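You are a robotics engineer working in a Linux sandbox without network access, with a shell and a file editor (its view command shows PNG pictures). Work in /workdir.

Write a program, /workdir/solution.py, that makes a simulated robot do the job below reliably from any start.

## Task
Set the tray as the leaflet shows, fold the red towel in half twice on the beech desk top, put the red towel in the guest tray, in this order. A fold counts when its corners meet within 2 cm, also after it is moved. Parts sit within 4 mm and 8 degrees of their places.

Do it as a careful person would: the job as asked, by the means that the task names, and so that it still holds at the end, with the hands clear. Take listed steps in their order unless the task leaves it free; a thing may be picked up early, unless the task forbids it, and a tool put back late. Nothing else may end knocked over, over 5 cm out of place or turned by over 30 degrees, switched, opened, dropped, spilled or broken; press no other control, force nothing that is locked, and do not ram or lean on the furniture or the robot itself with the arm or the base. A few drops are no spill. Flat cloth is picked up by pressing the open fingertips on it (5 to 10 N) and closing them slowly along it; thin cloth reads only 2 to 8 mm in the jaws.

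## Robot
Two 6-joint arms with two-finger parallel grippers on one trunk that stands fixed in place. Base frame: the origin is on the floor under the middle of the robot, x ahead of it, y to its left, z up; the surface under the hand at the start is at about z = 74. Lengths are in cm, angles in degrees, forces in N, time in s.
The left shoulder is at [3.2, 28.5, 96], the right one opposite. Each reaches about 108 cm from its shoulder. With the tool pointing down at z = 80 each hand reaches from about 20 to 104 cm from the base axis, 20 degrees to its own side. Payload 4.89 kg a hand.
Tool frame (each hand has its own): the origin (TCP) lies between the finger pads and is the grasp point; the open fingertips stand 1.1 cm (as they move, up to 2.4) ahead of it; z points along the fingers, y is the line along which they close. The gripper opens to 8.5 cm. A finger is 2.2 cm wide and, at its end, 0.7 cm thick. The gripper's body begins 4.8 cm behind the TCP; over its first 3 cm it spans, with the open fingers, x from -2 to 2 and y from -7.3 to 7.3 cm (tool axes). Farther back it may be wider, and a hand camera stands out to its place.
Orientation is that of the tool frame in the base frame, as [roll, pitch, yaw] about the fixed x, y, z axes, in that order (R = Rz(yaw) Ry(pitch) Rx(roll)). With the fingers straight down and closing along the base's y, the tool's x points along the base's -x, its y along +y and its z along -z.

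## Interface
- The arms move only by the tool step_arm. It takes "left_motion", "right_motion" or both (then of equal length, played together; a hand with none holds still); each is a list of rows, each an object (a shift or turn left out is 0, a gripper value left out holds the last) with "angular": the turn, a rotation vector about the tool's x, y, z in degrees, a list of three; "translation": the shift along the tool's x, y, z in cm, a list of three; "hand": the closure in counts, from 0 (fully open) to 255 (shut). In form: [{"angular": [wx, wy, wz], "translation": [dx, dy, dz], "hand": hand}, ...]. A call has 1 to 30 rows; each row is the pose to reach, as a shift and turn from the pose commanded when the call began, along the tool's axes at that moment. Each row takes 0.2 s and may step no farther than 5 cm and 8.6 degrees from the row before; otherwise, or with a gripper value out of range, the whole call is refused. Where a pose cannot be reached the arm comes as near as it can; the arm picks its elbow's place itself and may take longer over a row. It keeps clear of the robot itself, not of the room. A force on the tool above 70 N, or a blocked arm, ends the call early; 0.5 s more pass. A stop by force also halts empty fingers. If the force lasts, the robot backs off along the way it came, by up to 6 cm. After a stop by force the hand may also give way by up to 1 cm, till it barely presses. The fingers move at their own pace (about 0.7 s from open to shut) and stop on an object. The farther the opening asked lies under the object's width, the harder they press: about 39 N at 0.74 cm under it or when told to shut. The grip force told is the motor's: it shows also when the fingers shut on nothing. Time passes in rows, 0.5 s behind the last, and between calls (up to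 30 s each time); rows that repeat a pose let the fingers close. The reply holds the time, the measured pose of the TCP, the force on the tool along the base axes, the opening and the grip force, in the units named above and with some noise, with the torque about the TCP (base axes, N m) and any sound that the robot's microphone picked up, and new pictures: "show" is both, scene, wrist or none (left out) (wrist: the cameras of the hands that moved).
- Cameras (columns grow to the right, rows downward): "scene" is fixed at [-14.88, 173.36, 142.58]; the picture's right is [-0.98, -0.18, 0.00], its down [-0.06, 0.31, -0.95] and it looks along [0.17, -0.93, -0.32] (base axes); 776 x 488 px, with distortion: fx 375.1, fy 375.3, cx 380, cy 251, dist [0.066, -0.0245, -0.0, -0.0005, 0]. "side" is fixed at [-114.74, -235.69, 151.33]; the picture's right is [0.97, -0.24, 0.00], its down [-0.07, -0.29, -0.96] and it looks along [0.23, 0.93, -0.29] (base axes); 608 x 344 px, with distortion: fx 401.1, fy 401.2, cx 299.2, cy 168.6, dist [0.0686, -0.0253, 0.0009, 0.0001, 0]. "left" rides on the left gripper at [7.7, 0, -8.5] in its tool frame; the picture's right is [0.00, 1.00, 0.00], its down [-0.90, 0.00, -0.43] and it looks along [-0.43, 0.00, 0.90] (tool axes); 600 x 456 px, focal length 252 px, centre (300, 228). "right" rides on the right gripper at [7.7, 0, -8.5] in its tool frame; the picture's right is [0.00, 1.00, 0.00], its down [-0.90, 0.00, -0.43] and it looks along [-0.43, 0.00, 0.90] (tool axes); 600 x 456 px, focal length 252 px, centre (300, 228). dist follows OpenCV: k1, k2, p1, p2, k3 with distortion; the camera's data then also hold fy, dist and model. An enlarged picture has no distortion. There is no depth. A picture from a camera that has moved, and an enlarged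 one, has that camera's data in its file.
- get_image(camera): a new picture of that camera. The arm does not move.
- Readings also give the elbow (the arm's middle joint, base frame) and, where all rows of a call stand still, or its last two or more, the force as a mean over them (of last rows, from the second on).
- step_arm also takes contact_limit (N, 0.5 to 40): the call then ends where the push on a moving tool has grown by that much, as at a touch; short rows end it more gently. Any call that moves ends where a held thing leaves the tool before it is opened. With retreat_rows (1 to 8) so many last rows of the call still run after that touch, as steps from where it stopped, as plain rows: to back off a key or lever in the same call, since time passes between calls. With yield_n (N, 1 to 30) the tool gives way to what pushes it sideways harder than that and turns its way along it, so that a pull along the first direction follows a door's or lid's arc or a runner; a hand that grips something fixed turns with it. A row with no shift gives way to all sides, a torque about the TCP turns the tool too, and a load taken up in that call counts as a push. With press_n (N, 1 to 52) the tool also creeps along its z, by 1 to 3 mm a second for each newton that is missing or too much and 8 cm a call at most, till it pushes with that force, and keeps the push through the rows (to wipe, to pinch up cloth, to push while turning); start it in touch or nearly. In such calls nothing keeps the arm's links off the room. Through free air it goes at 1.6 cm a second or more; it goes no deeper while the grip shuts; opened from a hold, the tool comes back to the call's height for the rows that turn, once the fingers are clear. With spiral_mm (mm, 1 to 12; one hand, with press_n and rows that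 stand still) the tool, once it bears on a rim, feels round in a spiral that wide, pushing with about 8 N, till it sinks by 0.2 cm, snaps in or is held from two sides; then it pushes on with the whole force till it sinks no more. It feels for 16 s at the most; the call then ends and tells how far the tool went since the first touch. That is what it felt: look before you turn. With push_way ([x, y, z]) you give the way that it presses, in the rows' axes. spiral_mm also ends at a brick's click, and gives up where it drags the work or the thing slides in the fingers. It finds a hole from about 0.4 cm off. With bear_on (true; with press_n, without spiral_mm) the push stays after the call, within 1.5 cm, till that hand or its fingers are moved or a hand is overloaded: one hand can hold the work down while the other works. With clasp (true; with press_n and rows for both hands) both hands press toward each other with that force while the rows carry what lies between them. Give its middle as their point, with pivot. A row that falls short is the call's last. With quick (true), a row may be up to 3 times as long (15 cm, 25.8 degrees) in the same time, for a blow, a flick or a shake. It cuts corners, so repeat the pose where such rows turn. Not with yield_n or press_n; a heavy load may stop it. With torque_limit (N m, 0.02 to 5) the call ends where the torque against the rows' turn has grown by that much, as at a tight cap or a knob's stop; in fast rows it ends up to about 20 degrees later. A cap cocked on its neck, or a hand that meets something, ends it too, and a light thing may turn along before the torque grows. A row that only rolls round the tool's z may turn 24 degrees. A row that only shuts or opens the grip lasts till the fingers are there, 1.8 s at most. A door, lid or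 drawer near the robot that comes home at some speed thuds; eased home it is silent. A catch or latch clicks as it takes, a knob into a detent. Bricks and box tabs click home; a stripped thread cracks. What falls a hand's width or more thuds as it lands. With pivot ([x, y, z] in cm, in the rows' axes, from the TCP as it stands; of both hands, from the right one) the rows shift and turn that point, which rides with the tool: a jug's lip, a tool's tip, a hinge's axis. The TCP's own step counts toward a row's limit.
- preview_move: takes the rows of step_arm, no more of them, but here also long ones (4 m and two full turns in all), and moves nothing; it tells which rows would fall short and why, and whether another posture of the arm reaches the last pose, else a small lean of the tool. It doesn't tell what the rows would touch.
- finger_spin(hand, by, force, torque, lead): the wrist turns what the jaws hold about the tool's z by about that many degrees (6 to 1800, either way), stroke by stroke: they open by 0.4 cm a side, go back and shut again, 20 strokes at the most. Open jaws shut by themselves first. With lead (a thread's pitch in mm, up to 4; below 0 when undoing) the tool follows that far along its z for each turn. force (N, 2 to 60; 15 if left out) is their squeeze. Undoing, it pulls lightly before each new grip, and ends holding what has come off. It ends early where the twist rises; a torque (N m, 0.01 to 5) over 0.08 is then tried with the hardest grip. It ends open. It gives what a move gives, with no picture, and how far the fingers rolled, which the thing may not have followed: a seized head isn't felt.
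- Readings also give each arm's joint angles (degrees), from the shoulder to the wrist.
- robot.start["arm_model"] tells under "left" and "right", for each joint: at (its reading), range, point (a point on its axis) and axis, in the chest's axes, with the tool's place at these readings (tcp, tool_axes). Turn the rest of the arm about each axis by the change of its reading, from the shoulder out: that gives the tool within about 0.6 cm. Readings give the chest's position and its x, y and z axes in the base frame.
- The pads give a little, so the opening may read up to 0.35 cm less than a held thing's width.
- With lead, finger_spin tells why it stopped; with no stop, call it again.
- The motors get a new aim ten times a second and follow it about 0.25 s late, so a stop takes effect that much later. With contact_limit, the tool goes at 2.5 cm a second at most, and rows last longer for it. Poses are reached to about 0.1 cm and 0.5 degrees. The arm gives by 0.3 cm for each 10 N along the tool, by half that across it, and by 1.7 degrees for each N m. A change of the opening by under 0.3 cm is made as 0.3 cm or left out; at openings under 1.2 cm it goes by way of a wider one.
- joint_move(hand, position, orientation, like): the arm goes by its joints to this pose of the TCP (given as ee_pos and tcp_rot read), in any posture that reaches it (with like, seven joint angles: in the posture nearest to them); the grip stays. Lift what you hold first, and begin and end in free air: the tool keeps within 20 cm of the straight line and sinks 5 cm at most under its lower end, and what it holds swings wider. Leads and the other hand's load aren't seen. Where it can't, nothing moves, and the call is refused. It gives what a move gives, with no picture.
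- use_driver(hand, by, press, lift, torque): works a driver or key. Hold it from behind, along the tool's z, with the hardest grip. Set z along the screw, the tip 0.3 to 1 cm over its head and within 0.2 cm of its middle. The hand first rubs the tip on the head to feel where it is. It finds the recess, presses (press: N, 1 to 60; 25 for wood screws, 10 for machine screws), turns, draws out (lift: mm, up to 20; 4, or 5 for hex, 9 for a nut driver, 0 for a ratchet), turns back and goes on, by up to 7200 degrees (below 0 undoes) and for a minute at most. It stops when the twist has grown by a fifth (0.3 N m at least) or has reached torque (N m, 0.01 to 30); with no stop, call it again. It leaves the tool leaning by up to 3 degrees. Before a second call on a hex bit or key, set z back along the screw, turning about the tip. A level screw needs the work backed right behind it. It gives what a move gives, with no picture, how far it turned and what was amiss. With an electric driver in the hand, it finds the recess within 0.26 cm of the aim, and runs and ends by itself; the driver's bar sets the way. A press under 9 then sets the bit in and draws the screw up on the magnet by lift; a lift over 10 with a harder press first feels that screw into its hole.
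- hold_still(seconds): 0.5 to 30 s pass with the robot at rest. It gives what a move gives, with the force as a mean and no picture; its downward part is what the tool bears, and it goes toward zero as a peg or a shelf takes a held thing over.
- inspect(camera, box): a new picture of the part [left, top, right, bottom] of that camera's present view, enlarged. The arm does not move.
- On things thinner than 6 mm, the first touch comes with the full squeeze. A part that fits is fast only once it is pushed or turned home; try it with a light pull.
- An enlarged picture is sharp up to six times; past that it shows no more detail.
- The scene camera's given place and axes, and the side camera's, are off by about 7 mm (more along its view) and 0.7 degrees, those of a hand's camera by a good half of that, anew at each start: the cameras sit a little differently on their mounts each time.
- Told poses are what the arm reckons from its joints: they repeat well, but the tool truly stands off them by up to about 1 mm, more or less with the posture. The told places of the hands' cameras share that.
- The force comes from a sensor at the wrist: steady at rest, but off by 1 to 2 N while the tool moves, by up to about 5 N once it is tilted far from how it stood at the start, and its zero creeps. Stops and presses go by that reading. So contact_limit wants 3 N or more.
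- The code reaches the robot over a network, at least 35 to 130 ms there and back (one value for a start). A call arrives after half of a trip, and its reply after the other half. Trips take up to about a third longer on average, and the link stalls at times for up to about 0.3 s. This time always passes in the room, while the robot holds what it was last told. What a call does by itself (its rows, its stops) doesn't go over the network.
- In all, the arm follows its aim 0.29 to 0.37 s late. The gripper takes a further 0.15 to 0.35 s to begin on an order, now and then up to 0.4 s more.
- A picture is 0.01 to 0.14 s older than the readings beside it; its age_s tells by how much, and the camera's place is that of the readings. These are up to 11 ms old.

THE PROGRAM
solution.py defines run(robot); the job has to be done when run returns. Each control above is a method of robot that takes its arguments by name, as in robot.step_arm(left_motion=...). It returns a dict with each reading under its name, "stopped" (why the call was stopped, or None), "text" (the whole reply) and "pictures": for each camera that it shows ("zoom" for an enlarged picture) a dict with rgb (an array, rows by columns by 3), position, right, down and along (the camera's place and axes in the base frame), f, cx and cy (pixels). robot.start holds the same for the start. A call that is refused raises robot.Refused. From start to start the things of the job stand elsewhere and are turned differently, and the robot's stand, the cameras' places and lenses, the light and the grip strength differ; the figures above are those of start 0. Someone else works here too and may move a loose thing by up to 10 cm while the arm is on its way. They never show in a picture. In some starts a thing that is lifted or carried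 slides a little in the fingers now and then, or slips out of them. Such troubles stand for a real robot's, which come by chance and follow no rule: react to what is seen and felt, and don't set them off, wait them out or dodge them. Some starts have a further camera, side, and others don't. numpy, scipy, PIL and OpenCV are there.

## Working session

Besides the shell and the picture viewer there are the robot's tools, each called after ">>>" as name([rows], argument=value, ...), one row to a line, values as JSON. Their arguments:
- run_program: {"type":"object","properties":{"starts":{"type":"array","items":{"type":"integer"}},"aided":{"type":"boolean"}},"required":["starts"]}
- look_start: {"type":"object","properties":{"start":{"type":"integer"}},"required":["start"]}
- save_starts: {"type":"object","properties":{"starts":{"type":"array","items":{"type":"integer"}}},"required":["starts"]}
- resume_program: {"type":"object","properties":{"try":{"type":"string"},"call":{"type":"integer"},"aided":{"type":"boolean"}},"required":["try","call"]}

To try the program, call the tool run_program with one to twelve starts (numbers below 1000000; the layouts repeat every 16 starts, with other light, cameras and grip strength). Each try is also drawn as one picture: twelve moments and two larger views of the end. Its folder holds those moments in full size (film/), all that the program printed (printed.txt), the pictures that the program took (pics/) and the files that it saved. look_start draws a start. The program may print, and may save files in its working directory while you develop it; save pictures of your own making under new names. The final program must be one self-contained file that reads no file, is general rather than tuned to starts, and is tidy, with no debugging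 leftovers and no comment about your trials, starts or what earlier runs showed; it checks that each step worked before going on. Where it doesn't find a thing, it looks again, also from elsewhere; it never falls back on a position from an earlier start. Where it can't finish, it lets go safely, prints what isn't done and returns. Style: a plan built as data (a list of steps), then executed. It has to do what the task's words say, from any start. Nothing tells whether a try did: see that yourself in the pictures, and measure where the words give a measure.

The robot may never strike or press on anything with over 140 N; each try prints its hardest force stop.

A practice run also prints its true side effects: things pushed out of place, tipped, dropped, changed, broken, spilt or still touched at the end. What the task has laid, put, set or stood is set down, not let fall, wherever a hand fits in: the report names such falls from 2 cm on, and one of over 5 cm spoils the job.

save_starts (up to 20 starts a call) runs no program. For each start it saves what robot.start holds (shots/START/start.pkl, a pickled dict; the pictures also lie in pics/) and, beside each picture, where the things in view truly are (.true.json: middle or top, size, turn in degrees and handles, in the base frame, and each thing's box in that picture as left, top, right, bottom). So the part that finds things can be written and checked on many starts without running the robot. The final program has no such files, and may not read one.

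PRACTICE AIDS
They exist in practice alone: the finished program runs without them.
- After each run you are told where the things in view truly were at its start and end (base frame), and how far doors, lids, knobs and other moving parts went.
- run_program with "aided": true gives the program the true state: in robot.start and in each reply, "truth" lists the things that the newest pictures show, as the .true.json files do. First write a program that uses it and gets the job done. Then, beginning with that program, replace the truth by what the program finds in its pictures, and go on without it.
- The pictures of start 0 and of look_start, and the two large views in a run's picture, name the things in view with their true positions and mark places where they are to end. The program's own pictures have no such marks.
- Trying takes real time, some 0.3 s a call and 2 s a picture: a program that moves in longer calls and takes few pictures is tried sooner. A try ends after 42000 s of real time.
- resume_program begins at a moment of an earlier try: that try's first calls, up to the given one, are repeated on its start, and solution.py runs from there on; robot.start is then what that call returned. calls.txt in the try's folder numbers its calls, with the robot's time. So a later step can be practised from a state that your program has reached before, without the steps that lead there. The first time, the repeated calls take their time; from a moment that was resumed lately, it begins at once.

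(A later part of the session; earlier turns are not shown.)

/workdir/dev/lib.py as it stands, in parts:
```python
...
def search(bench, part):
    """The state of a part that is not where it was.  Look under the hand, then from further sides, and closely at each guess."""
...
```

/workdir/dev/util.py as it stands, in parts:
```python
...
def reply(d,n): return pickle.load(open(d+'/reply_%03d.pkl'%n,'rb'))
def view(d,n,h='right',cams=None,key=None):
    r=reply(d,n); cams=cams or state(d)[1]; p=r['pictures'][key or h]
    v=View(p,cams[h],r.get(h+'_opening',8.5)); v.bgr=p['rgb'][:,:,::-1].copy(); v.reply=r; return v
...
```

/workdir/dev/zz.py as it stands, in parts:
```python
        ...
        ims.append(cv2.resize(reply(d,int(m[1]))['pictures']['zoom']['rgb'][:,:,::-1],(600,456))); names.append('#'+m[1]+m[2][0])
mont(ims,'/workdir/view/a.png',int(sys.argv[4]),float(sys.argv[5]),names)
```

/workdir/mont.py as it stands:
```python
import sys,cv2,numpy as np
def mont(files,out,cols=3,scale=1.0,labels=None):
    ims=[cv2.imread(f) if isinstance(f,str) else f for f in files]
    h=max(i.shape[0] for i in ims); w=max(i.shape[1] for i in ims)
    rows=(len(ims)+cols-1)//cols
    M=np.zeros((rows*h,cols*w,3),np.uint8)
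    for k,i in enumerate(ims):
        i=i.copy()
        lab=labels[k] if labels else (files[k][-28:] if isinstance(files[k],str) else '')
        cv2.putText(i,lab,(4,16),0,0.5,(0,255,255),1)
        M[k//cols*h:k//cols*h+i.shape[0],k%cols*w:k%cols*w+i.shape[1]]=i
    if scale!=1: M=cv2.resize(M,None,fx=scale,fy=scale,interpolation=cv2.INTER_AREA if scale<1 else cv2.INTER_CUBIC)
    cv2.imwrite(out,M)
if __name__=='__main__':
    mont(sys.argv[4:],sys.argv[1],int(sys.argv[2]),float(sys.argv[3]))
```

>>> run_program(starts=[148,149,150,151,152,153,154,155,156,157,158,159], aided=true)

```text
start 148: the program ran to its end; ended at 434 s after 168 calls; force stops 0; side effects: none; picture: runs/061_start148/film.png
truly, at the start (base frame, cm): clay cup middle [89.7, -16.5, 77.6], turned 9.0 degrees; tea strainer middle [76.1, -21.8, 76.4], turned -131.0 degrees; clay lid middle [64.5, -9.8, 75.5], turned 168.0 degrees; sugar pot middle [78.2, -13.1, 76.8], turned -149.0 degrees; red towel middle [78.2, 17.1, 75.7], its own corners [[71.7, 15.3, 74.1], [76.5, 7.4, 74.1], [88.9, 26.3, 74.1], [73.6, 33.4, 74.1]], 36% lying open; beech desk top top [87.8, -6.0, 74.0], turned -90.0 degrees; guest tray top [74.0, -40.5, 74.5], turned -90.0 degrees
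truly, at the end (base frame, cm): clay cup middle [92.1, -45.0, 78.1], turned 9.0 degrees; tea strainer middle [92.0, -45.2, 80.1], turned -151.0 degrees; clay lid middle [92.0, -45.3, 83.4], turned 168.0 degrees; sugar pot middle [92.0, -35.6, 77.3], turned -145.0 degrees; red towel middle [73.4, -41.0, 74.9], its own corners [[64.0, -34.8, 74.7], [64.1, -35.0, 74.6], [64.0, -34.0, 75.2], [64.0, -34.2, 75.0]], 26% lying open; beech desk top top [87.8, -6.0, 74.0], turned -90.0 degrees; guest tray top [74.0, -40.5, 74.5], turned -90.0 degrees; guest tray middle [79.6, -40.5, 75.0], turned -90.0 degrees

start 149: the program ran to its end; ended at 452 s after 176 calls; force stops 0; side effects: none; picture: runs/061_start149/film.png
truly, at the start (base frame, cm): clay cup middle [84.5, -23.9, 77.6], turned -34.0 degrees; tea strainer middle [74.6, -9.5, 76.4], turned -85.0 degrees; clay lid middle [71.9, -18.9, 75.5], turned 94.0 degrees; sugar pot middle [83.0, -13.6, 76.8], turned 22.0 degrees; red towel middle [81.9, 25.1, 75.9], its own corners [[73.5, 22.8, 74.1], [80.5, 15.5, 74.1], [90.8, 37.2, 74.1], [75.0, 34.7, 75.5]], 31% lying open; beech desk top top [87.8, -6.0, 74.0], turned -90.0 degrees; guest tray top [74.0, -40.5, 74.5], turned -90.0 degrees; guest tray middle [79.6, -40.5, 75.0], turned -90.0 degrees
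truly, at the end (base frame, cm): clay cup middle [92.1, -45.0, 78.1], turned -24.0 degrees; tea strainer middle [92.1, -45.0, 80.1], turned -85.0 degrees; clay lid middle [92.1, -45.0, 83.4], turned 94.0 degrees; sugar pot middle [92.0, -35.5, 77.3], turned 27.0 degrees; red towel middle [73.6, -40.5, 75.1], its own corners [[64.1, -34.9, 74.9], [64.1, -34.8, 75.8], [63.2, -35.3, 74.6], [63.3, -35.1, 74.8]], 25% lying open; beech desk top top [87.8, -6.0, 74.0], turned -90.0 degrees; guest tray top [74.0, -40.5, 74.5], turned -90.0 degrees; guest tray middle [79.6, -40.5, 75.0], turned -90.0 degrees

start 150: the program ran to its end; ended at 551 s after 216 calls; force stops 0; side effects: none; picture: runs/061_start150/film.png
truly, at the start (base frame, cm): clay cup middle [89.5, -15.3, 77.6], turned 175.0 degrees; tea strainer middle [89.2, -4.9, 76.4], turned 32.0 degrees; clay lid middle [69.2, -18.0, 75.5], turned -125.0 degrees; sugar pot middle [79.1, -23.5, 76.8], turned -153.0 degrees; red towel middle [81.5, 23.8, 75.7], its own corners [[74.1, 16.3, 74.1], [84.9, 15.6, 74.1], [86.3, 40.2, 74.1], [69.9, 29.2, 74.1]], 37% lying open; beech desk top top [92.8, -6.0, 74.0], turned -90.0 degrees; guest tray top [79.0, -40.5, 74.5], turned -90.0 degrees
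truly, at the end (base frame, cm): clay cup middle [97.0, -45.0, 78.1], turned -155.0 degrees; tea strainer middle [97.1, -45.0, 80.1], turned 32.0 degrees; clay lid middle [97.2, -45.1, 83.4], turned -125.0 degrees; sugar pot middle [97.1, -35.5, 77.3], turned -148.0 degrees; red towel middle [78.7, -40.9, 74.9], its own corners [[69.2, -35.1, 74.8], [69.4, -34.7, 74.7], [69.2, -34.4, 75.1], [69.2, -34.6, 74.9]], 26% lying open; beech desk top top [92.8, -6.0, 74.0], turned -90.0 degrees; guest tray top [79.0, -40.5, 74.5], turned -90.0 degrees; guest tray middle [84.6, -40.5, 75.0], turned -90.0 degrees
setback in 'spread the towel out': the hands were stopped: stopped in row 3 (right hand): the held thing left the tool; the commanded pose is now the measured one

start 151: the program ran to its end; ended at 573 s after 225 calls; force stops 0; side effects: none; picture: runs/061_start151/film.png
truly, at the start (base frame, cm): clay cup middle [77.9, -9.0, 77.6], turned 172.0 degrees; tea strainer middle [74.5, 1.8, 76.4], turned -169.0 degrees; clay lid middle [67.6, -20.4, 75.5], turned 95.0 degrees; sugar pot middle [86.2, -10.3, 76.8], turned 37.0 degrees; red towel middle [77.7, 31.7, 75.9], its own corners [[68.5, 29.3, 74.4], [75.3, 21.2, 74.1], [89.0, 43.5, 74.1], [72.0, 47.5, 74.1]], 37% lying open; beech desk top top [87.8, -1.0, 74.0], turned -90.0 degrees; guest tray top [74.0, -35.5, 74.5], turned -90.0 degrees; guest tray middle [79.6, -35.5, 75.0], turned -90.0 degrees
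truly, at the end (base frame, cm): clay cup middle [92.1, -40.0, 78.1], turned 163.0 degrees; tea strainer middle [92.0, -39.9, 80.1], turned -169.0 degrees; clay lid middle [92.0, -39.8, 83.4], turned 95.0 degrees; sugar pot middle [92.0, -30.4, 77.3], turned 42.0 degrees; red towel middle [73.9, -35.4, 74.9], its own corners [[64.1, -29.1, 75.4], [63.6, -29.1, 75.0], [64.3, -30.1, 74.8], [64.4, -29.6, 74.6]], 27% lying open; beech desk top top [87.8, -1.0, 74.0], turned -90.0 degrees; guest tray top [74.0, -35.5, 74.5], turned -90.0 degrees; guest tray middle [79.6, -35.5, 75.0], turned -90.0 degrees

start 152: the program ran to its end; ended at 452 s after 180 calls; force stops 0; side effects: none; picture: runs/061_start152/film.png
truly, at the start (base frame, cm): clay cup middle [91.0, -14.1, 77.6], turned 165.0 degrees; tea strainer middle [88.6, -4.5, 76.4], turned 30.0 degrees; clay lid middle [71.3, -16.0, 75.5], turned 136.0 degrees; sugar pot middle [73.3, 2.0, 76.8], turned 103.0 degrees; red towel middle [74.4, 28.1, 75.7], its own corners [[67.5, 28.3, 74.1], [70.7, 19.8, 74.1], [87.4, 37.3, 74.1], [75.8, 44.7, 74.1]], 36% lying open; beech desk top top [87.8, -1.0, 74.0], turned -90.0 degrees; guest tray top [74.0, -35.5, 74.5], turned -90.0 degrees; guest tray middle [79.6, -35.5, 75.0], turned -90.0 degrees
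truly, at the end (base frame, cm): clay cup middle [92.1, -40.0, 78.1], turned -175.0 degrees; tea strainer middle [92.1, -40.0, 80.1], turned 30.0 degrees; clay lid middle [92.2, -40.1, 83.4], turned 137.0 degrees; sugar pot middle [92.1, -30.4, 77.3], turned 108.0 degrees; red towel middle [74.2, -35.7, 75.2], its own corners [[64.3, -29.3, 74.6], [64.4, -30.0, 74.8], [64.4, -30.1, 74.9], [64.3, -29.8, 75.3]], 26% lying open; beech desk top top [87.8, -1.0, 74.0], turned -90.0 degrees; guest tray top [74.0, -35.5, 74.5], turned -90.0 degrees; guest tray middle [79.6, -35.5, 75.0], turned -90.0 degrees

start 153: the program ran to its end; ended at 444 s after 184 calls; force stops 0; side effects: none; picture: runs/061_start153/film.png
truly, at the start (base frame, cm): clay cup middle [91.6, -14.2, 77.6], turned 56.0 degrees; tea strainer middle [82.6, -15.1, 76.4], turned -84.0 degrees; clay lid middle [78.0, -4.6, 75.5], turned -129.0 degrees; sugar pot middle [77.2, -24.0, 76.8], turned -35.0 degrees; red towel middle [81.0, 28.8, 75.7], its own corners [[74.4, 28.1, 74.1], [77.7, 18.9, 74.1], [90.4, 40.5, 74.1], [75.4, 32.6, 74.9]], 30% lying open; beech desk top top [87.8, -6.0, 74.0], turned -90.0 degrees; guest tray top [74.0, -40.5, 74.5], turned -90.0 degrees
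truly, at the end (base frame, cm): clay cup middle [92.1, -45.0, 78.1], turned 56.0 degrees; tea strainer middle [92.0, -44.9, 80.1], turned -83.0 degrees; clay lid middle [92.1, -45.0, 83.4], turned -129.0 degrees; sugar pot middle [92.1, -35.5, 77.3], turned -33.0 degrees; red towel middle [73.7, -40.7, 75.1], its own corners [[63.7, -34.7, 74.7], [64.3, -34.8, 74.6], [64.4, -34.0, 75.4], [64.3, -34.2, 75.1]], 26% lying open; beech desk top top [87.8, -6.0, 74.0], turned -90.0 degrees; guest tray top [74.0, -40.5, 74.5], turned -90.0 degrees; guest tray middle [79.6, -40.5, 75.0], turned -90.0 degrees
setback in 'spread the towel out': the hands were stopped: stopped in row 3 (left hand): the held thing left the tool; the commanded pose is now the measured one

start 154: the program ran to its end; ended at 568 s after 224 calls; force stops 0; side effects: none; picture: runs/061_start154/film.png
truly, at the start (base frame, cm): clay cup middle [79.5, -14.1, 77.6], turned -123.0 degrees; tea strainer middle [90.8, -11.8, 76.4], turned -154.0 degrees; clay lid middle [67.1, -9.8, 75.5], turned 21.0 degrees; sugar pot middle [75.7, -23.7, 76.8], turned 76.0 degrees; red towel middle [81.2, 21.5, 75.9], its own corners [[73.9, 20.5, 74.2], [78.0, 11.7, 74.1], [95.3, 33.3, 74.1], [76.5, 25.1, 74.6]], 32% lying open; beech desk top top [87.8, -6.0, 74.0], turned -90.0 degrees; guest tray top [74.0, -40.5, 74.5], turned -90.0 degrees; guest tray middle [79.6, -40.5, 75.0], turned -90.0 degrees
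truly, at the end (base frame, cm): clay cup middle [92.1, -45.0, 78.1], turned -62.0 degrees; tea strainer middle [92.1, -45.2, 80.1], turned -155.0 degrees; clay lid middle [92.2, -45.2, 83.4], turned 21.0 degrees; sugar pot middle [92.1, -35.4, 77.3], turned 81.0 degrees; red towel middle [74.5, -40.2, 75.2], its own corners [[65.1, -33.4, 74.9], [65.0, -34.3, 74.9], [64.8, -34.4, 75.2], [65.2, -34.4, 76.8]], 25% lying open; beech desk top top [87.8, -6.0, 74.0], turned -90.0 degrees; guest tray top [74.0, -40.5, 74.5], turned -90.0 degrees; guest tray middle [79.6, -40.5, 75.0], turned -90.0 degrees
setback in 'spread the towel out': the hands were stopped: stopped in row 3 (right hand): the held thing left the tool; the commanded pose is now the measured one

start 155: the program ran to its end; ended at 652 s after 241 calls; force stops 0; side effects: none; picture: runs/061_start155/film.png
truly, at the start (base frame, cm): clay cup middle [89.7, -11.2, 77.6], turned -20.0 degrees; tea strainer middle [78.2, -8.1, 76.4], turned -60.0 degrees; clay lid middle [66.5, -16.9, 75.5], turned -71.0 degrees; sugar pot middle [65.6, -7.8, 76.8], turned 142.0 degrees; red towel middle [77.0, 30.9, 75.8], its own corners [[67.4, 29.2, 74.1], [77.1, 22.4, 74.1], [82.1, 42.1, 74.1], [67.9, 35.4, 75.8]], 29% lying open; beech desk top top [87.8, -1.0, 74.0], turned -90.0 degrees; guest tray top [74.0, -35.5, 74.5], turned -90.0 degrees; guest tray middle [79.6, -35.5, 75.0], turned -90.0 degrees
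truly, at the end (base frame, cm): clay cup middle [92.0, -40.1, 78.1], turned -20.0 degrees; tea strainer middle [92.0, -40.0, 80.1], turned -60.0 degrees; clay lid middle [92.1, -40.0, 83.4], turned -32.0 degrees; sugar pot middle [91.9, -30.7, 77.3], turned 148.0 degrees; red towel middle [73.5, -36.4, 74.9], its own corners [[64.6, -29.2, 75.1], [64.8, -29.4, 74.9], [63.7, -30.2, 74.7], [63.8, -30.0, 74.6]], 26% lying open; beech desk top top [87.8, -1.0, 74.0], turned -90.0 degrees; guest tray top [73.8, -35.7, 74.5], turned -90.0 degrees; guest tray middle [79.4, -35.7, 75.0], turned -90.0 degrees

start 156: the program ran to its end; ended at 648 s after 255 calls; force stops 0; side effects: none; picture: runs/061_start156/film.png
truly, at the start (base frame, cm): clay cup middle [82.0, -17.1, 77.6], turned -37.0 degrees; tea strainer middle [90.6, -7.4, 76.4], turned -94.0 degrees; clay lid middle [72.0, -10.8, 75.5], turned 74.0 degrees; sugar pot middle [64.0, -23.6, 76.8], turned -155.0 degrees; red towel middle [78.2, 21.3, 76.1], its own corners [[72.0, 18.8, 74.1], [78.0, 11.3, 74.1], [82.8, 35.0, 74.1], [69.2, 23.8, 74.1]], 29% lying open; beech desk top top [87.8, -6.0, 74.0], turned -90.0 degrees; guest tray top [74.0, -40.5, 74.5], turned -90.0 degrees; guest tray middle [79.6, -40.5, 75.0], turned -90.0 degrees
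truly, at the end (base frame, cm): clay cup middle [92.2, -45.1, 78.1], turned -34.0 degrees; tea strainer middle [92.1, -45.2, 80.1], turned -94.0 degrees; clay lid middle [92.1, -45.3, 83.4], turned 78.0 degrees; sugar pot middle [92.2, -35.5, 77.3], turned -149.0 degrees; red towel middle [73.7, -40.8, 75.3], its own corners [[64.5, -34.5, 75.3], [64.5, -34.7, 75.1], [63.7, -35.3, 74.9], [64.0, -34.7, 74.6]], 25% lying open; beech desk top top [87.8, -6.0, 74.0], turned -90.0 degrees; guest tray top [74.0, -40.5, 74.5], turned -90.0 degrees; guest tray middle [79.6, -40.5, 75.0], turned -90.0 degrees

start 157: the program ran to its end; ended at 418 s after 162 calls; force stops 0; side effects: none; picture: runs/061_start157/film.png
truly, at the start (base frame, cm): clay cup middle [84.1, -1.3, 77.6], turned 124.0 degrees; tea strainer middle [72.6, 2.6, 76.4], turned -61.0 degrees; clay lid middle [72.5, -18.4, 75.5], turned 6.0 degrees; sugar pot middle [83.2, -11.5, 76.8], turned 102.0 degrees; red towel middle [77.0, 26.1, 75.9], its own corners [[69.7, 25.3, 74.3], [73.7, 16.1, 74.1], [89.7, 36.4, 74.1], [72.5, 31.1, 74.7]], 31% lying open; beech desk top top [87.8, -1.0, 74.0], turned -90.0 degrees; guest tray top [74.0, -35.5, 74.5], turned -90.0 degrees; guest tray middle [79.6, -35.5, 75.0], turned -90.0 degrees
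truly, at the end (base frame, cm): clay cup middle [92.1, -40.0, 78.1], turned 104.0 degrees; tea strainer middle [92.0, -40.0, 80.1], turned -61.0 degrees; clay lid middle [92.0, -40.0, 83.4], turned 6.0 degrees; sugar pot middle [92.0, -30.5, 77.3], turned 107.0 degrees; red towel middle [73.8, -36.0, 75.2], its own corners [[63.6, -30.3, 75.0], [63.5, -30.1, 74.6], [64.6, -30.0, 75.7], [64.6, -30.1, 75.3]], 25% lying open; beech desk top top [87.8, -1.0, 74.0], turned -90.0 degrees; guest tray top [74.0, -35.5, 74.5], turned -90.0 degrees; guest tray middle [79.6, -35.5, 75.0], turned -90.0 degrees

start 158: the program ran to its end; ended at 1182 s after 466 calls; force stops 0; side effects: none; picture: runs/061_start158/film.png
truly, at the start (base frame, cm): clay cup middle [64.3, -3.0, 77.6], turned -98.0 degrees; tea strainer middle [69.6, -14.8, 76.4], turned -72.0 degrees; clay lid middle [80.1, -14.7, 75.5], turned 71.0 degrees; sugar pot middle [91.7, -22.8, 76.8], turned 68.0 degrees; red towel middle [79.4, 18.8, 76.2], its own corners [[73.5, 21.8, 74.1], [75.7, 12.5, 74.1], [92.3, 24.4, 74.1], [73.7, 23.8, 74.1]], 26% lying open; beech desk top top [87.8, -6.0, 74.0], turned -90.0 degrees; guest tray top [74.0, -40.5, 74.5], turned -90.0 degrees; guest tray middle [79.6, -40.5, 75.0], turned -90.0 degrees
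truly, at the end (base frame, cm): clay cup middle [92.1, -44.9, 78.1], turned -99.0 degrees; tea strainer middle [92.1, -44.8, 80.1], turned -76.0 degrees; clay lid middle [92.2, -44.8, 83.4], turned 74.0 degrees; sugar pot middle [92.1, -35.4, 77.3], turned 73.0 degrees; red towel middle [73.4, -40.5, 75.1], its own corners [[63.4, -34.8, 74.8], [63.4, -34.5, 74.7], [64.3, -33.6, 75.0], [64.3, -34.2, 74.8]], 26% lying open; beech desk top top [87.8, -6.0, 74.0], turned -90.0 degrees; guest tray top [74.0, -40.5, 74.5], turned -90.0 degrees; guest tray middle [79.6, -40.5, 75.0], turned -90.0 degrees
setback in 'fold it in half again': the towel does not lie as it should
setback in 'fold it in half': the towel does not lie as it should
setback in 'spread the towel out': the hands were stopped: stopped in row 3 (right hand): the held thing left the tool; the commanded pose is now the measured one

start 159: the program ran to its end; ended at 399 s after 169 calls; force stops 0; side effects: none; picture: runs/061_start159/film.png
truly, at the start (base frame, cm): clay cup middle [91.0, -3.0, 77.6], turned -171.0 degrees; tea strainer middle [77.9, -11.0, 76.4], turned -62.0 degrees; clay lid middle [81.6, 0.2, 75.5], turned 166.0 degrees; sugar pot middle [86.2, -14.9, 76.8], turned 110.0 degrees; red towel middle [87.2, 31.9, 75.6], its own corners [[81.0, 31.4, 74.8], [84.6, 22.3, 74.1], [100.3, 44.0, 74.1], [87.1, 48.8, 74.1]], 37% lying open; beech desk top top [92.8, 4.0, 74.0], turned -90.0 degrees; guest tray top [79.0, -30.5, 74.5], turned -90.0 degrees; guest tray middle [84.6, -30.5, 75.0], turned -90.0 degrees
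truly, at the end (base frame, cm): clay cup middle [97.1, -35.0, 78.1], turned -171.0 degrees; tea strainer middle [97.0, -35.0, 80.1], turned -62.0 degrees; clay lid middle [97.1, -35.0, 83.4], turned 166.0 degrees; sugar pot middle [97.0, -25.5, 77.3], turned 115.0 degrees; red towel middle [78.6, -30.8, 75.1], its own corners [[68.8, -24.9, 74.8], [68.7, -25.0, 74.6], [68.8, -24.8, 75.2], [68.8, -24.9, 75.0]], 24% lying open; beech desk top top [92.8, 4.0, 74.0], turned -90.0 degrees; guest tray top [79.0, -30.5, 74.5], turned -90.0 degrees; guest tray middle [84.6, -30.5, 75.0], turned -90.0 degrees
```

```bash
cd /workdir; python dev/q3.py 061; python dev/q4.py 061; for s in $(seq 148 159); do echo "$s: $(grep -h 'curls\|TRUTH' runs/061_start$s/log.txt | grep -B1 curls | grep -v '^--' | python -c "
import sys,re,ast,numpy as np
for l in sys.stdin:
    if 'TRUTH' in l:
        C=np.array(ast.literal_eval(re.search(r'\[\[.*\]\]',l)[0])); c=C.mean(0); z=[C[(C[:,0]>c[0])&((C[:,1]>c[1])==s)][:,2]-74.1 for s in (False,True)]
    else: print(re.findall(r'\((\S+?)\)',l),[np.round(a,1).tolist() for a in z],end=' ; ')
")"; done
```

```text
148 grip -2.6 -2.6 F1 drag(-0.8,-0.0) t-b L(+0.2,-0.3) R(-0.2,+0.0) [13. 13. 39.5 39.].61 sc0.27 sc0.46 | F2 1.7 (-0.2,-0.2)(-1.0,-0.1)(-1.1,-0.3) [13.5 14.2 19. 19.1].64 | END 1.2 (-0.1,+0.2)(-0.1,+0.8)(-0.1,+1.0) [19.8 19.5 14.2 15.8].61
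149 grip -2.3 -2.5 F1 drag(-0.5,-0.4) t-b L(-0.2,-0.1) R(-0.3,+0.1) [13.7 13.3 39.5 39.3].64 sc0.68 | F2 2.3 (-0.4,+0.1)(-0.6,+1.1)(-0.9,+0.5) [13.5 13. 19.3 19.1].64 | END 1.6 (+0.1,+0.2)(+0.9,+0.4)(+0.9,+0.5) [20.1 19. 13.8 13.7].61
150 SETBACK(spread the towel out: the hands were stopped: stopped in row 3) grip -2.6 -2.4 F1 drag(-0.6,-0.6) t-b L(+0.2,-0.1) R(+0.2,+0.0) [13.5 13. 39.8 39.1].62 sc0.64 | F2 1.4 (+0.3,-0.2)(-0.3,-0.1)(-0.5,-0.5) [13.7 13.5 19.3 19.4].63 | END 0.8 (-0.2,-0.4)(-0.2,+0.1)(-0.2,+0.3) [20. 19.7 14. 15.1].60
151 grip -2.0 -2.6 F1 drag(-0.0,-0.6) t-b L(+0.3,-0.2) R(+0.3,+0.1) [13.4 13. 39.9 39.3].66 sc0.45 | F2 2.2 (+0.2,+0.1)(-0.5,-0.5)(-0.7,-0.5) [14. 14.3 19.4 20.3].59 | END 1.2 (-0.1,-0.5)(-0.8,+0.5)(-0.3,+0.5) [20.8 20. 14.8 15.5].60
152 grip -2.0 -2.3 F1 drag(-0.0,-0.1) t-b L(+0.2,-0.9) R(+0.3,+0.3) [13.3 13. 39.6 39.5].65 sc0.65 | F2 1.4 (+0.4,+0.1)(+0.5,+0.1)(+0.1,-0.3) [14. 13.5 19.4 19.4].65 | END 0.9 (+0.1,-0.7)(+0.1,-0.8)(+0.0,-0.5) [19.8 19. 14.8 14.8].60
153 SETBACK(spread the towel out: the hands were stopped: stopped in row 3) grip -2.6 -2.4 F1 drag(-0.6,-0.0) t-b L(+0.3,-0.3) R(+0.0,-0.5) [13. 13.2 39.5 39.2].63 sc0.69 | F2 1.8 (-0.1,-0.5)(-0.6,+0.0)(-0.7,-0.2) [13.5 13.7 19.2 18.8].65 | END 1.2 (-0.6,+0.1)(+0.0,+0.6)(+0.1,+0.8) [19.8 18.8 14.1 14.5].61
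154 SETBACK(spread the towel out: the hands were stopped: stopped in row 3) grip -2.1 -2.4 F1 drag(-0.1,-0.8) t-b L(+0.5,+0.1) R(+0.5,-0.1) [13. 12.9 40.2 39.3].65 sc0.69 | F2 2.6 (+0.4,-0.1)(+0.4,-0.3)(+0.3,-0.4) [14. 13.5 19.8 19.5].65 | END 2.1 (-0.1,-0.9)(-0.3,-1.0)(+0.1,-1.0) [20. 19. 14.5 15.].61
155 grip -2.4 -2.4 F1 drag(-0.5,-0.8) t-b L(+0.2,-0.4) R(+0.0,-0.1) [13.5 13. 39.8 39.2].64 sc0.29 sc0.19 sc0.45 | F2 1.2 (+0.0,-0.2)(-0.7,+0.7)(-0.8,+0.3) [13.5 14. 19.2 19.1].61 | END 1.4 (-0.1,-0.2)(+1.0,+0.6)(+0.8,+0.8) [20.3 20. 14.7 15.5].59
156 grip -2.5 -2.1 F1 drag(-0.6,+0.0) t-b L(+0.5,-0.8) R(+0.6,-0.2) [13.3 13.5 39.8 39.8].60 sc1.09 | F2 1.4 (+0.7,-0.2)(+0.1,+0.4)(-0.0,+0.0) [14. 13.9 19.3 19.7].61 | END 1.2 (-0.3,-0.6)(+0.5,+0.0)(+0.5,+0.2) [20.2 18.2 14.8 14.8].54
157 grip -2.5 -2.4 F1 drag(-0.4,-0.2) t-b L(-0.0,-0.1) R(-0.1,+0.1) [13.3 13.3 39.8 39.3].61 sc0.72 | F2 2.5 (-0.1,+0.0)(-0.6,+1.0)(-0.4,+0.5) [13.5 13.5 19.1 19.1].65 | END 1.6 (+0.1,-0.2)(+1.1,+0.0)(+1.1,+0.1) [20. 18.3 14. 13.3].59
158 grip -2.3 -2.3 F1 drag(-0.4,-0.8) t-b L(+0.2,+0.6) R(+0.2,+0.5) [13. 12.8 39.5 39.5].66 sc0.68 | F2 2.9 (+0.0,+0.3)(-0.5,+0.1)(-0.7,+0.1) [14. 14.3 17.7 18.3].59 SETBACK(fold it in half agai: the towel does not lie as it should)
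   grip -2.4 -2.4 F1 drag(-3.2,-0.3) t-b L(+3.3,+0.5) R(+0.2,+0.8) [11.5 13.2 39. 39.].63 SETBACK(fold it in half: the towel does not lie as it should) SETBACK(spread the towel out: the hands were stopped: stopped in row 3)
   grip -1.3 -2.4 F1 drag(-0.0,-0.3) t-b L(+0.7,-0.2) R(+0.1,-0.3) [13.5 13.3 39.8 39.].61 sc0.73 | F2 1.4 (+0.3,-0.3)(-0.4,+0.5)(-1.0,+0.2) [14. 14. 19.5 19.1].62 | END 1.5 (+0.0,-0.3)(+0.9,+0.3)(+0.9,+0.9) [20. 19.3 14.1 13.8].58
159 grip -2.4 -2.7 F1 drag(-0.2,-0.4) t-b L(-0.1,-0.2) R(-0.3,+0.1) [13.8 13.5 39.6 39.2].63 sc0.44 | F2 1.4 (-0.3,+0.1)(-0.5,+0.2)(-0.3,-0.1) [13.5 13.5 19.2 18.9].65 | END 0.6 (+0.1,+0.1)(+0.1,+0.1)(+0.1,+0.2) [20. 19. 14.3 13.9].61
F2 median Rt,Lt,Lb - Rb [+0.0 -0.1 -0.5 +0.1 -0.7 -0.1] sd [+0.3 +0.2 +0.4 +0.5 +0.4 +0.3]
END median Rt,Lt,Lb - Rb [-0.1 -0.2 +0.1 +0.2 +0.1 +0.4] sd [+0.2 +0.4 +0.6 +0.5 +0.5 +0.6]
drag [-3.2 -0.8 -0.4 -0.0 +0.0]
061_start148 z0 Rb 0.0 Rt 0.0 Lt 0.0 Lb 0.0 | F2 1.7 xy 1.2 x -1.8 z -0.7 -0.6 +0.2 +0.5 | END 1.2 xy 1.0 z 0.0 0.1 0.4 0.6
061_start149 z0 Rb 0.4 Rt 0.0 Lt 0.7 Lb 0.8 | F2 2.3 xy 1.4 x -2.0 z -1.2 -0.7 -0.7 +0.7 | END 1.6 xy 1.0 z 0.0 0.2 0.3 1.2
061_start150 z0 Rb 0.0 Rt 0.5 Lt 0.3 Lb 0.4 | F2 1.4 xy 0.9 x -2.4 z -0.6 -0.1 -0.2 +0.6 | END 0.8 xy 0.7 z 0.1 0.2 0.3 0.5
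061_start151 z0 Rb 0.7 Rt 0.4 Lt 0.0 Lb 0.2 | F2 2.2 xy 1.3 x -2.3 z -1.6 -0.2 -0.1 +0.2 | END 1.2 xy 1.2 z 0.0 0.2 0.4 0.8
061_start152 z0 Rb 0.7 Rt 0.0 Lt 0.9 Lb 0.5 | F2 1.4 xy 0.6 x -1.9 z -1.1 -0.3 -0.1 +0.3 | END 0.9 xy 0.8 z 0.0 0.2 0.3 0.7
061_start153 z0 Rb 0.0 Rt 0.0 Lt 0.0 Lb 0.5 | F2 1.8 xy 0.8 x -1.9 z -0.7 -0.7 +0.5 +0.9 | END 1.2 xy 1.0 z 0.0 0.1 0.5 0.8
061_start154 z0 Rb 0.0 Rt 0.0 Lt 0.0 Lb 1.8 | F2 2.6 xy 0.5 x -2.5 z -0.4 +0.0 +0.6 +2.2 | END 2.1 xy 1.0 z 0.3 0.3 0.6 2.2
061_start155 z0 Rb 0.0 Rt 0.0 Lt 0.0 Lb 0.0 | F2 1.2 xy 1.2 x -2.2 z -0.6 -0.4 -0.4 -0.3 | END 1.4 xy 1.4 z 0.0 0.1 0.3 0.5
061_start156 z0 Rb 0.1 Rt 0.4 Lt 0.0 Lb 0.0 | F2 1.4 xy 0.8 x -2.0 z -0.8 +0.0 +0.4 +0.6 | END 1.2 xy 1.1 z 0.0 0.3 0.5 0.7
061_start157 z0 Rb 0.1 Rt 0.2 Lt 0.0 Lb 0.7 | F2 2.5 xy 1.3 x -1.8 z -1.0 -0.6 +0.4 +1.4 | END 1.6 xy 1.1 z 0.0 0.4 0.7 1.1
061_start158 z0 Rb 0.4 Rt 1.3 Lt 0.0 Lb 0.0 | F2 2.9 xy 1.1 x -2.1 z -1.4 +0.2 +1.1 +1.3
    z0 Rb 0.0 Rt 0.0 Lt 0.0 Lb 0.0
    z0 Rb 0.0 Rt 0.0 Lt 0.0 Lb 0.0 | F2 1.4 xy 1.4 x -2.1 z -0.2 +0.0 +0.2 +0.3 | END 1.5 xy 1.5 z 0.1 0.2 0.2 0.4
061_start159 z0 Rb 0.0 Rt 0.2 Lt 0.2 Lb 0.0 | F2 1.4 xy 0.7 x -2.0 z -0.8 -0.5 +0.4 +0.5 | END 0.6 xy 0.2 z 0.0 0.2 0.4 0.6
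148: ['-0.0', '-0.71'] [[0.0], [0.0]] ; 
149: ['0.62', '0.7'] [[0.4], [0.8]] ; 
150: ['-0.35', '0.34'] [[0.0], [0.4]] ; 
151: ['-0.33', '1.92'] [[0.0], [2.1]] ; ['0.63', '0.23'] [[0.7], [0.2]] ; 
152: ['0.88', '0.71'] [[0.7], [0.5]] ; 
153: ['-0.34', '0.87'] [[0.0], [0.5]] ; 
154: ['-0.17', '1.42'] [[0.0], [1.8]] ; 
155: ['-1.21', '-0.37'] [[0.0], [0.0]] ; 
156: ['-0.35', '-0.55'] [[0.1], [0.0]] ; 
157: ['0.17', '0.79'] [[0.1], [0.7]] ; 
158: ['0.75', '-0.39'] [[0.4], [0.0]] ; ['-0.53', '-0.44'] [[0.0], [0.0]] ; ['-0.18', '3.03'] [[0.3], [2.7]] ; ['0.18', '-0.27'] [[0.0], [0.0]] ; 
159: ['-0.1', '-0.21'] [[0.0], [0.0]] ; 
```

```bash
cd /workdir; for s in 150 153 154; do echo == $s; grep -B7 -m1 "SETBACK" runs/061_start$s/log.txt | cut -c1-290; done; cd dev; python - <<'E'
from util import *
ims=[];names=[]
for s in (149,151,154,157,158):
    d='/workdir/runs/061_start%d'%s; n=None
    for l in open(d+'/log.txt'):
        m=re.match(r'#(\d+)',l)
        if m: n=int(m[1])
        if 'curls' in l: ims.append(reply(d,n)['pictures']['left']['rgb'][:,:,::-1].copy()); names.append('%d #%d %s'%(s,n,re.findall(r'\((\S+?)\)',l)))
mont(ims,'/workdir/view/a.png',3,1.0,names)
E
```

```text
== 150
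#108 639s step_arm t=286.4 | l12 [71.62, 20.93, 77.02] [179.9, -0.3, 142.9] F[-1.2, 0.0, -0.5] o5.20 g0 | r12 [72.65, -11.0, 76.9] [179.9, -0.1, -128.2] F[0.0, 0.7, 0.9] o5.24 g0 show=wrist
      towel [[87.7, -12.9, 75.9], [70.7, -13.1, 74.5], [69.8, 19.7, 74.6], [89.7, 13.3, 74.7]] 0.69 76.5
   touch left [71.6 20.9] changed 0.01
   touch right [ 72.6 -11. ] changed 0.01
#109 643s step_arm t=288.0 | l4 [71.67, 20.93, 76.16] [-179.9, 0.0, 142.8] F[-3.1, 0.4, 10.0] o5.28 g2 | r4 [72.66, -10.98, 76.17] [180.0, 0.0, -128.2] F[-0.8, -0.3, 5.5] o5.28 g1 press_n=7.0
#110 673s step_arm t=295.6 | l5 [71.66, 20.77, 76.57] [-179.9, 0.1, 142.8] F[-1.1, -4.3, 8.3] o0.32 g22 | r5 [72.68, -10.84, 76.55] [179.9, 0.2, -128.1] F[-1.0, 3.5, 5.2] o0.40 g2 press_n=7.0
#111 677s step_arm t=296.6 | l3 [71.59, 20.98, 78.99] [179.9, -0.3, 142.9] F[-0.9, -0.3, -0.5] o0.32 g22 | r3 [72.69, -10.94, 79.05] [180.0, 0.0, -128.2] F[0.0, 0.8, -1.0] o0.00 g5  STOP stopped in row 3 (right hand): the held thing left the tool; the comma
SETBACK the hands were stopped: stopped in row 3 (right hand): the held thing left the tool; the commanded pose is now the measured one
== 153
#86 311s step_arm t=203.8 | l13 [68.8, 19.65, 77.0] [179.9, -0.1, 153.0] F[0.8, 0.7, 0.5] o5.25 g0 | r13 [80.11, -12.97, 76.93] [179.9, 0.1, -115.6] F[0.1, -1.1, 0.5] o5.21 g0 show=wrist
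   touch left [68.8 19.6] changed 0.01
   touch right [ 80.1 -12.9] changed 0.01
#87 314s step_arm t=205.4 | l4 [68.82, 19.65, 76.21] [179.9, 0.0, 153.0] F[-0.2, 1.0, 5.0] o5.25 g0 | r4 [80.12, -12.97, 76.27] [180.0, 0.1, -115.6] F[-0.5, -0.2, 1.3] o5.21 g0 press_n=7.0
#88 318s step_arm t=206.9 | l4 [68.82, 19.66, 76.2] [179.9, 0.0, 153.0] F[-0.6, 1.1, 6.8] o5.25 g1 | r4 [80.13, -12.96, 76.19] [180.0, 0.2, -115.5] F[-2.0, -0.9, 7.6] o5.25 g1 press_n=7.0
#89 342s step_arm t=214.5 | l5 [68.82, 19.62, 76.55] [-180.0, 0.2, 152.9] F[0.7, -1.8, 7.1] o0.00 g25 | r5 [80.14, -12.82, 76.58] [-179.8, 0.4, -115.5] F[-0.5, 0.5, 7.5] o0.36 g4 press_n=7.0
#90 346s step_arm t=215.5 | l3 [68.79, 19.62, 79.01] [-180.0, 0.0, 153.0] F[0.5, 0.5, -0.5] o0.00 g25 | r3 [80.13, -12.97, 79.02] [-179.8, -0.2, -115.5] F[-0.1, -1.0, -0.6] o0.23 g31  STOP stopped in row 3 (left hand): the held thing left the tool; the comman
SETBACK the hands were stopped: stopped in row 3 (left hand): the held thing left the tool; the commanded pose is now the measured one
== 154
#91 428s step_arm t=235.5 | l12 [62.62, 19.76, 77.1] [-179.9, -0.1, 145.8] F[-0.4, -0.6, 0.0] o5.24 g0 | r12 [72.64, -13.96, 77.03] [180.0, -0.1, -116.5] F[-0.2, -0.8, 0.1] o5.24 g0 show=wrist
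   touch left [62.6 19.8] changed 0.01
   touch right [ 72.7 -13.9] changed 0.00
#92 431s step_arm t=237.2 | l4 [62.62, 19.77, 76.2] [-179.9, 0.0, 145.8] F[-0.9, -0.3, 3.1] o5.24 g0 | r4 [72.66, -13.96, 76.28] [-179.9, 0.1, -116.5] F[-0.1, -0.6, 8.2] o5.28 g1 press_n=7.0
#93 434s step_arm t=238.7 | l4 [62.63, 19.76, 76.19] [-179.9, 0.1, 145.8] F[-1.4, 0.1, 6.9] o5.24 g1 | r4 [72.68, -13.96, 76.27] [-179.9, 0.1, -116.5] F[-1.0, -1.7, 7.9] o5.32 g1 press_n=7.0
#94 463s step_arm t=247.2 | l5 [62.68, 19.67, 76.55] [179.9, 0.2, 145.7] F[-0.3, -3.1, 7.1] o0.56 g2 | r5 [72.65, -13.84, 76.65] [179.9, 0.1, -116.5] F[0.3, 0.6, 5.7] o0.52 g3 press_n=7.0
#95 467s step_arm t=248.3 | l3 [62.62, 19.77, 79.1] [179.8, -0.3, 145.7] F[0.7, -0.1, -0.3] o0.32 g22 | r3 [72.54, -13.94, 79.21] [-180.0, -0.1, -116.5] F[-0.1, -0.6, -0.6] o0.00 g18  STOP stopped in row 3 (right hand): the held thing left the tool; the comma
SETBACK the hands were stopped: stopped in row 3 (right hand): the held thing left the tool; the commanded pose is now the measured one
```

View /workdir/view/a.png

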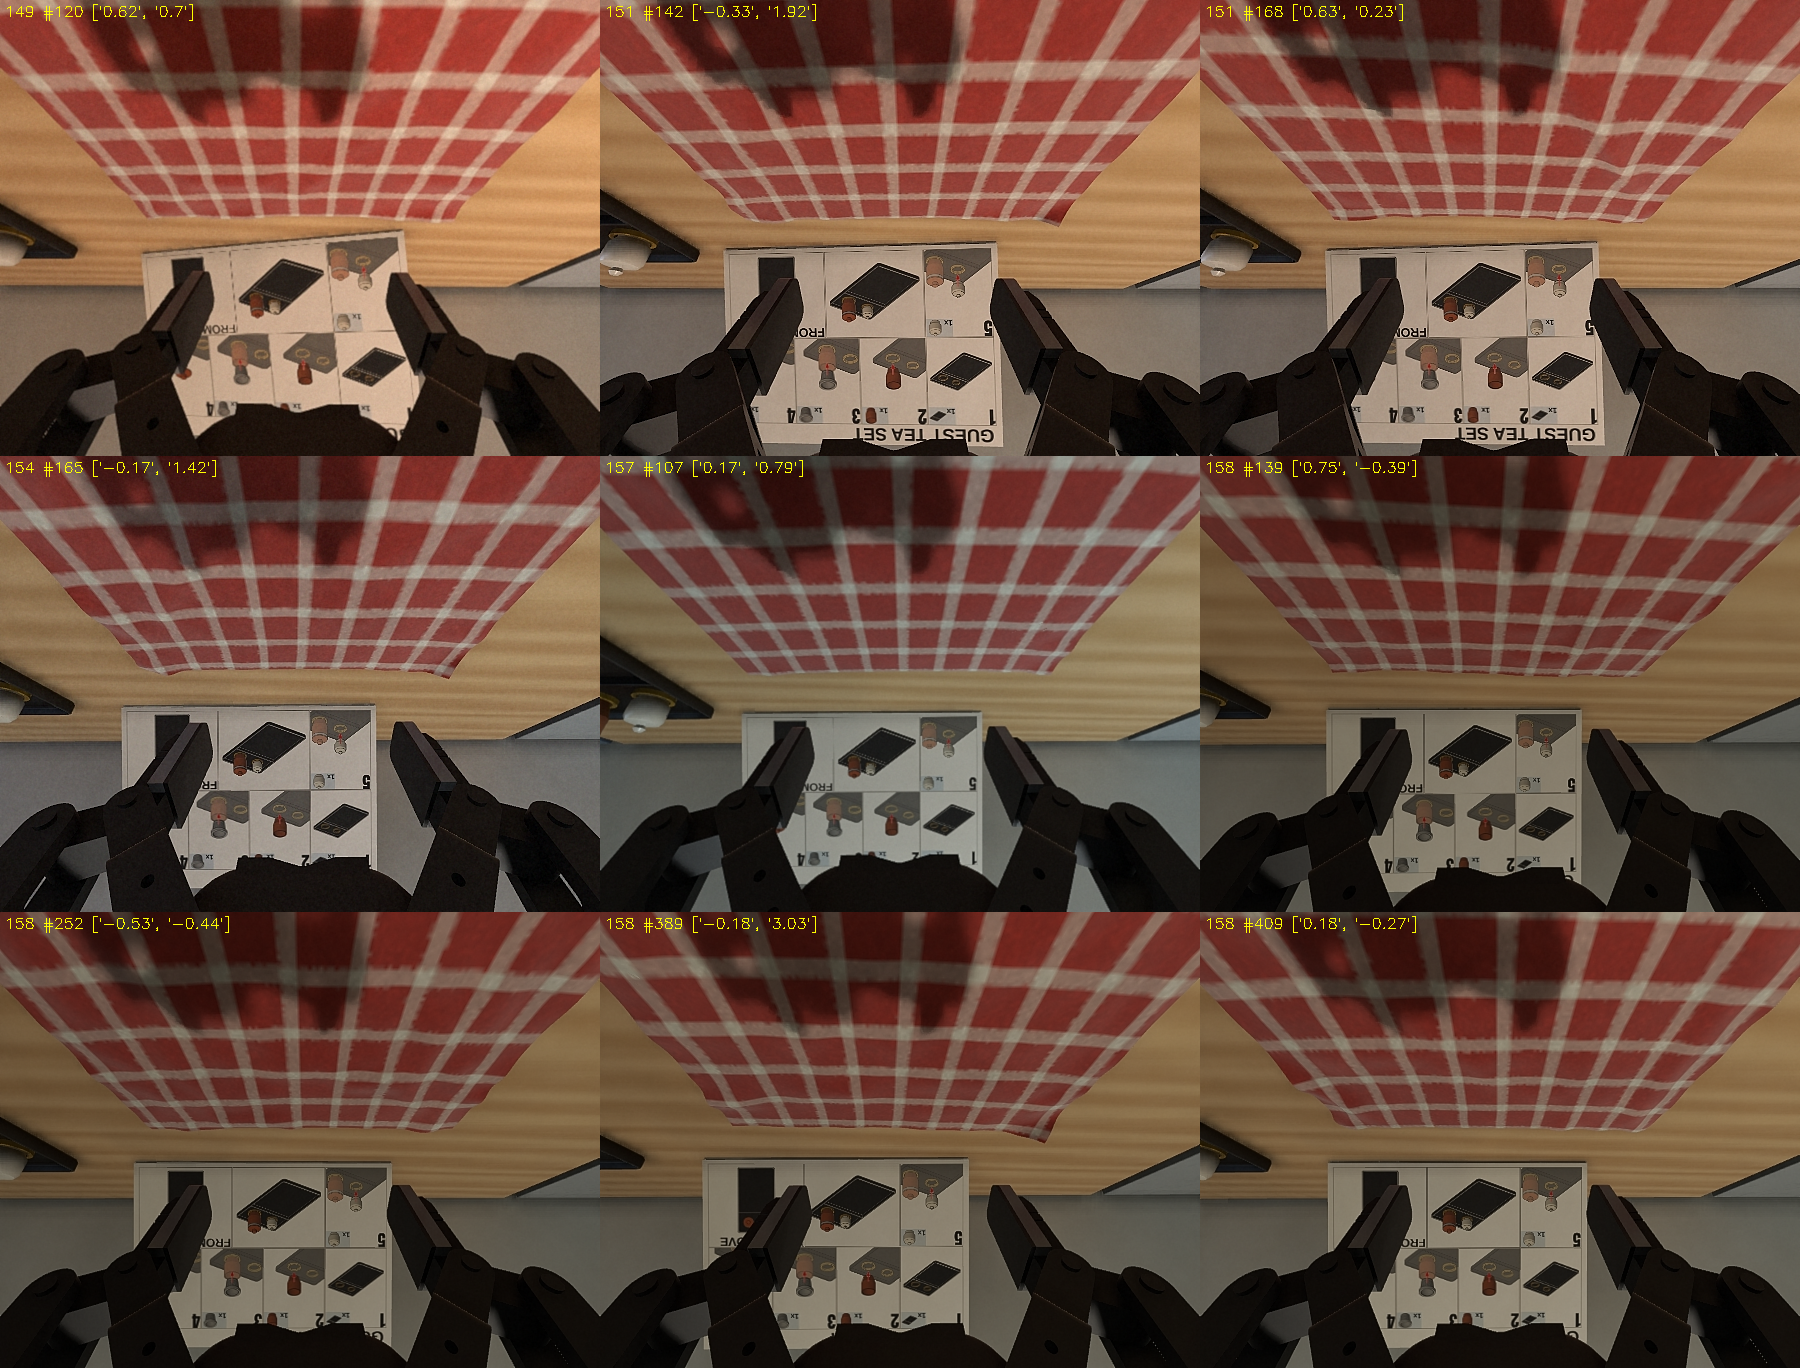

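```bash
cd /workdir && ls && wc -l src/*.py && cat build.py && grep -n "curls_up" -n src/*.py
```

```text
build.py
dev
mont.py
pics
runs
shots
solution.py
src
start0
truths.py
view
   27 src/a_head.py
  195 src/b_motion.py
  312 src/c_vision.py
  139 src/d_bench.py
  299 src/e_tray.py
  163 src/f_cloth.py
  624 src/g_towel.py
   74 src/h_plan.py
 1833 total
"""usage: build.py [experiment file]: joins src/*.py (plus dev/debug.py and the experiment) into solution.py; without one, the dev hooks are stripped"""
import sys,glob,re
code=''.join(open(f).read() for f in sorted(glob.glob('/workdir/src/*.py')))
open('/workdir/dev/lib.py','w').write(code)
if len(sys.argv)>1:
    code+='\n\n'+open('/workdir/dev/debug.py').read()+'\n\n'+open('/workdir/dev/common.py').read()+'\n\n'+open(sys.argv[1]).read()
else:
    code=re.sub(r'(?m)^ *(note|snapshot|dump)\(.*\)\n','',code).replace(', show="wrist" )',')')
    assert not re.search(r'\b(note|snapshot|dump|variant)\(',code)
compile(code,'solution.py','exec')
open('/workdir/solution.py','w').write(code)
src/g_towel.py:416:def curls_up(bench):
src/g_towel.py:434:        if not lies_open(bench) or lies_flat(bench) and not curls_up(bench):
```

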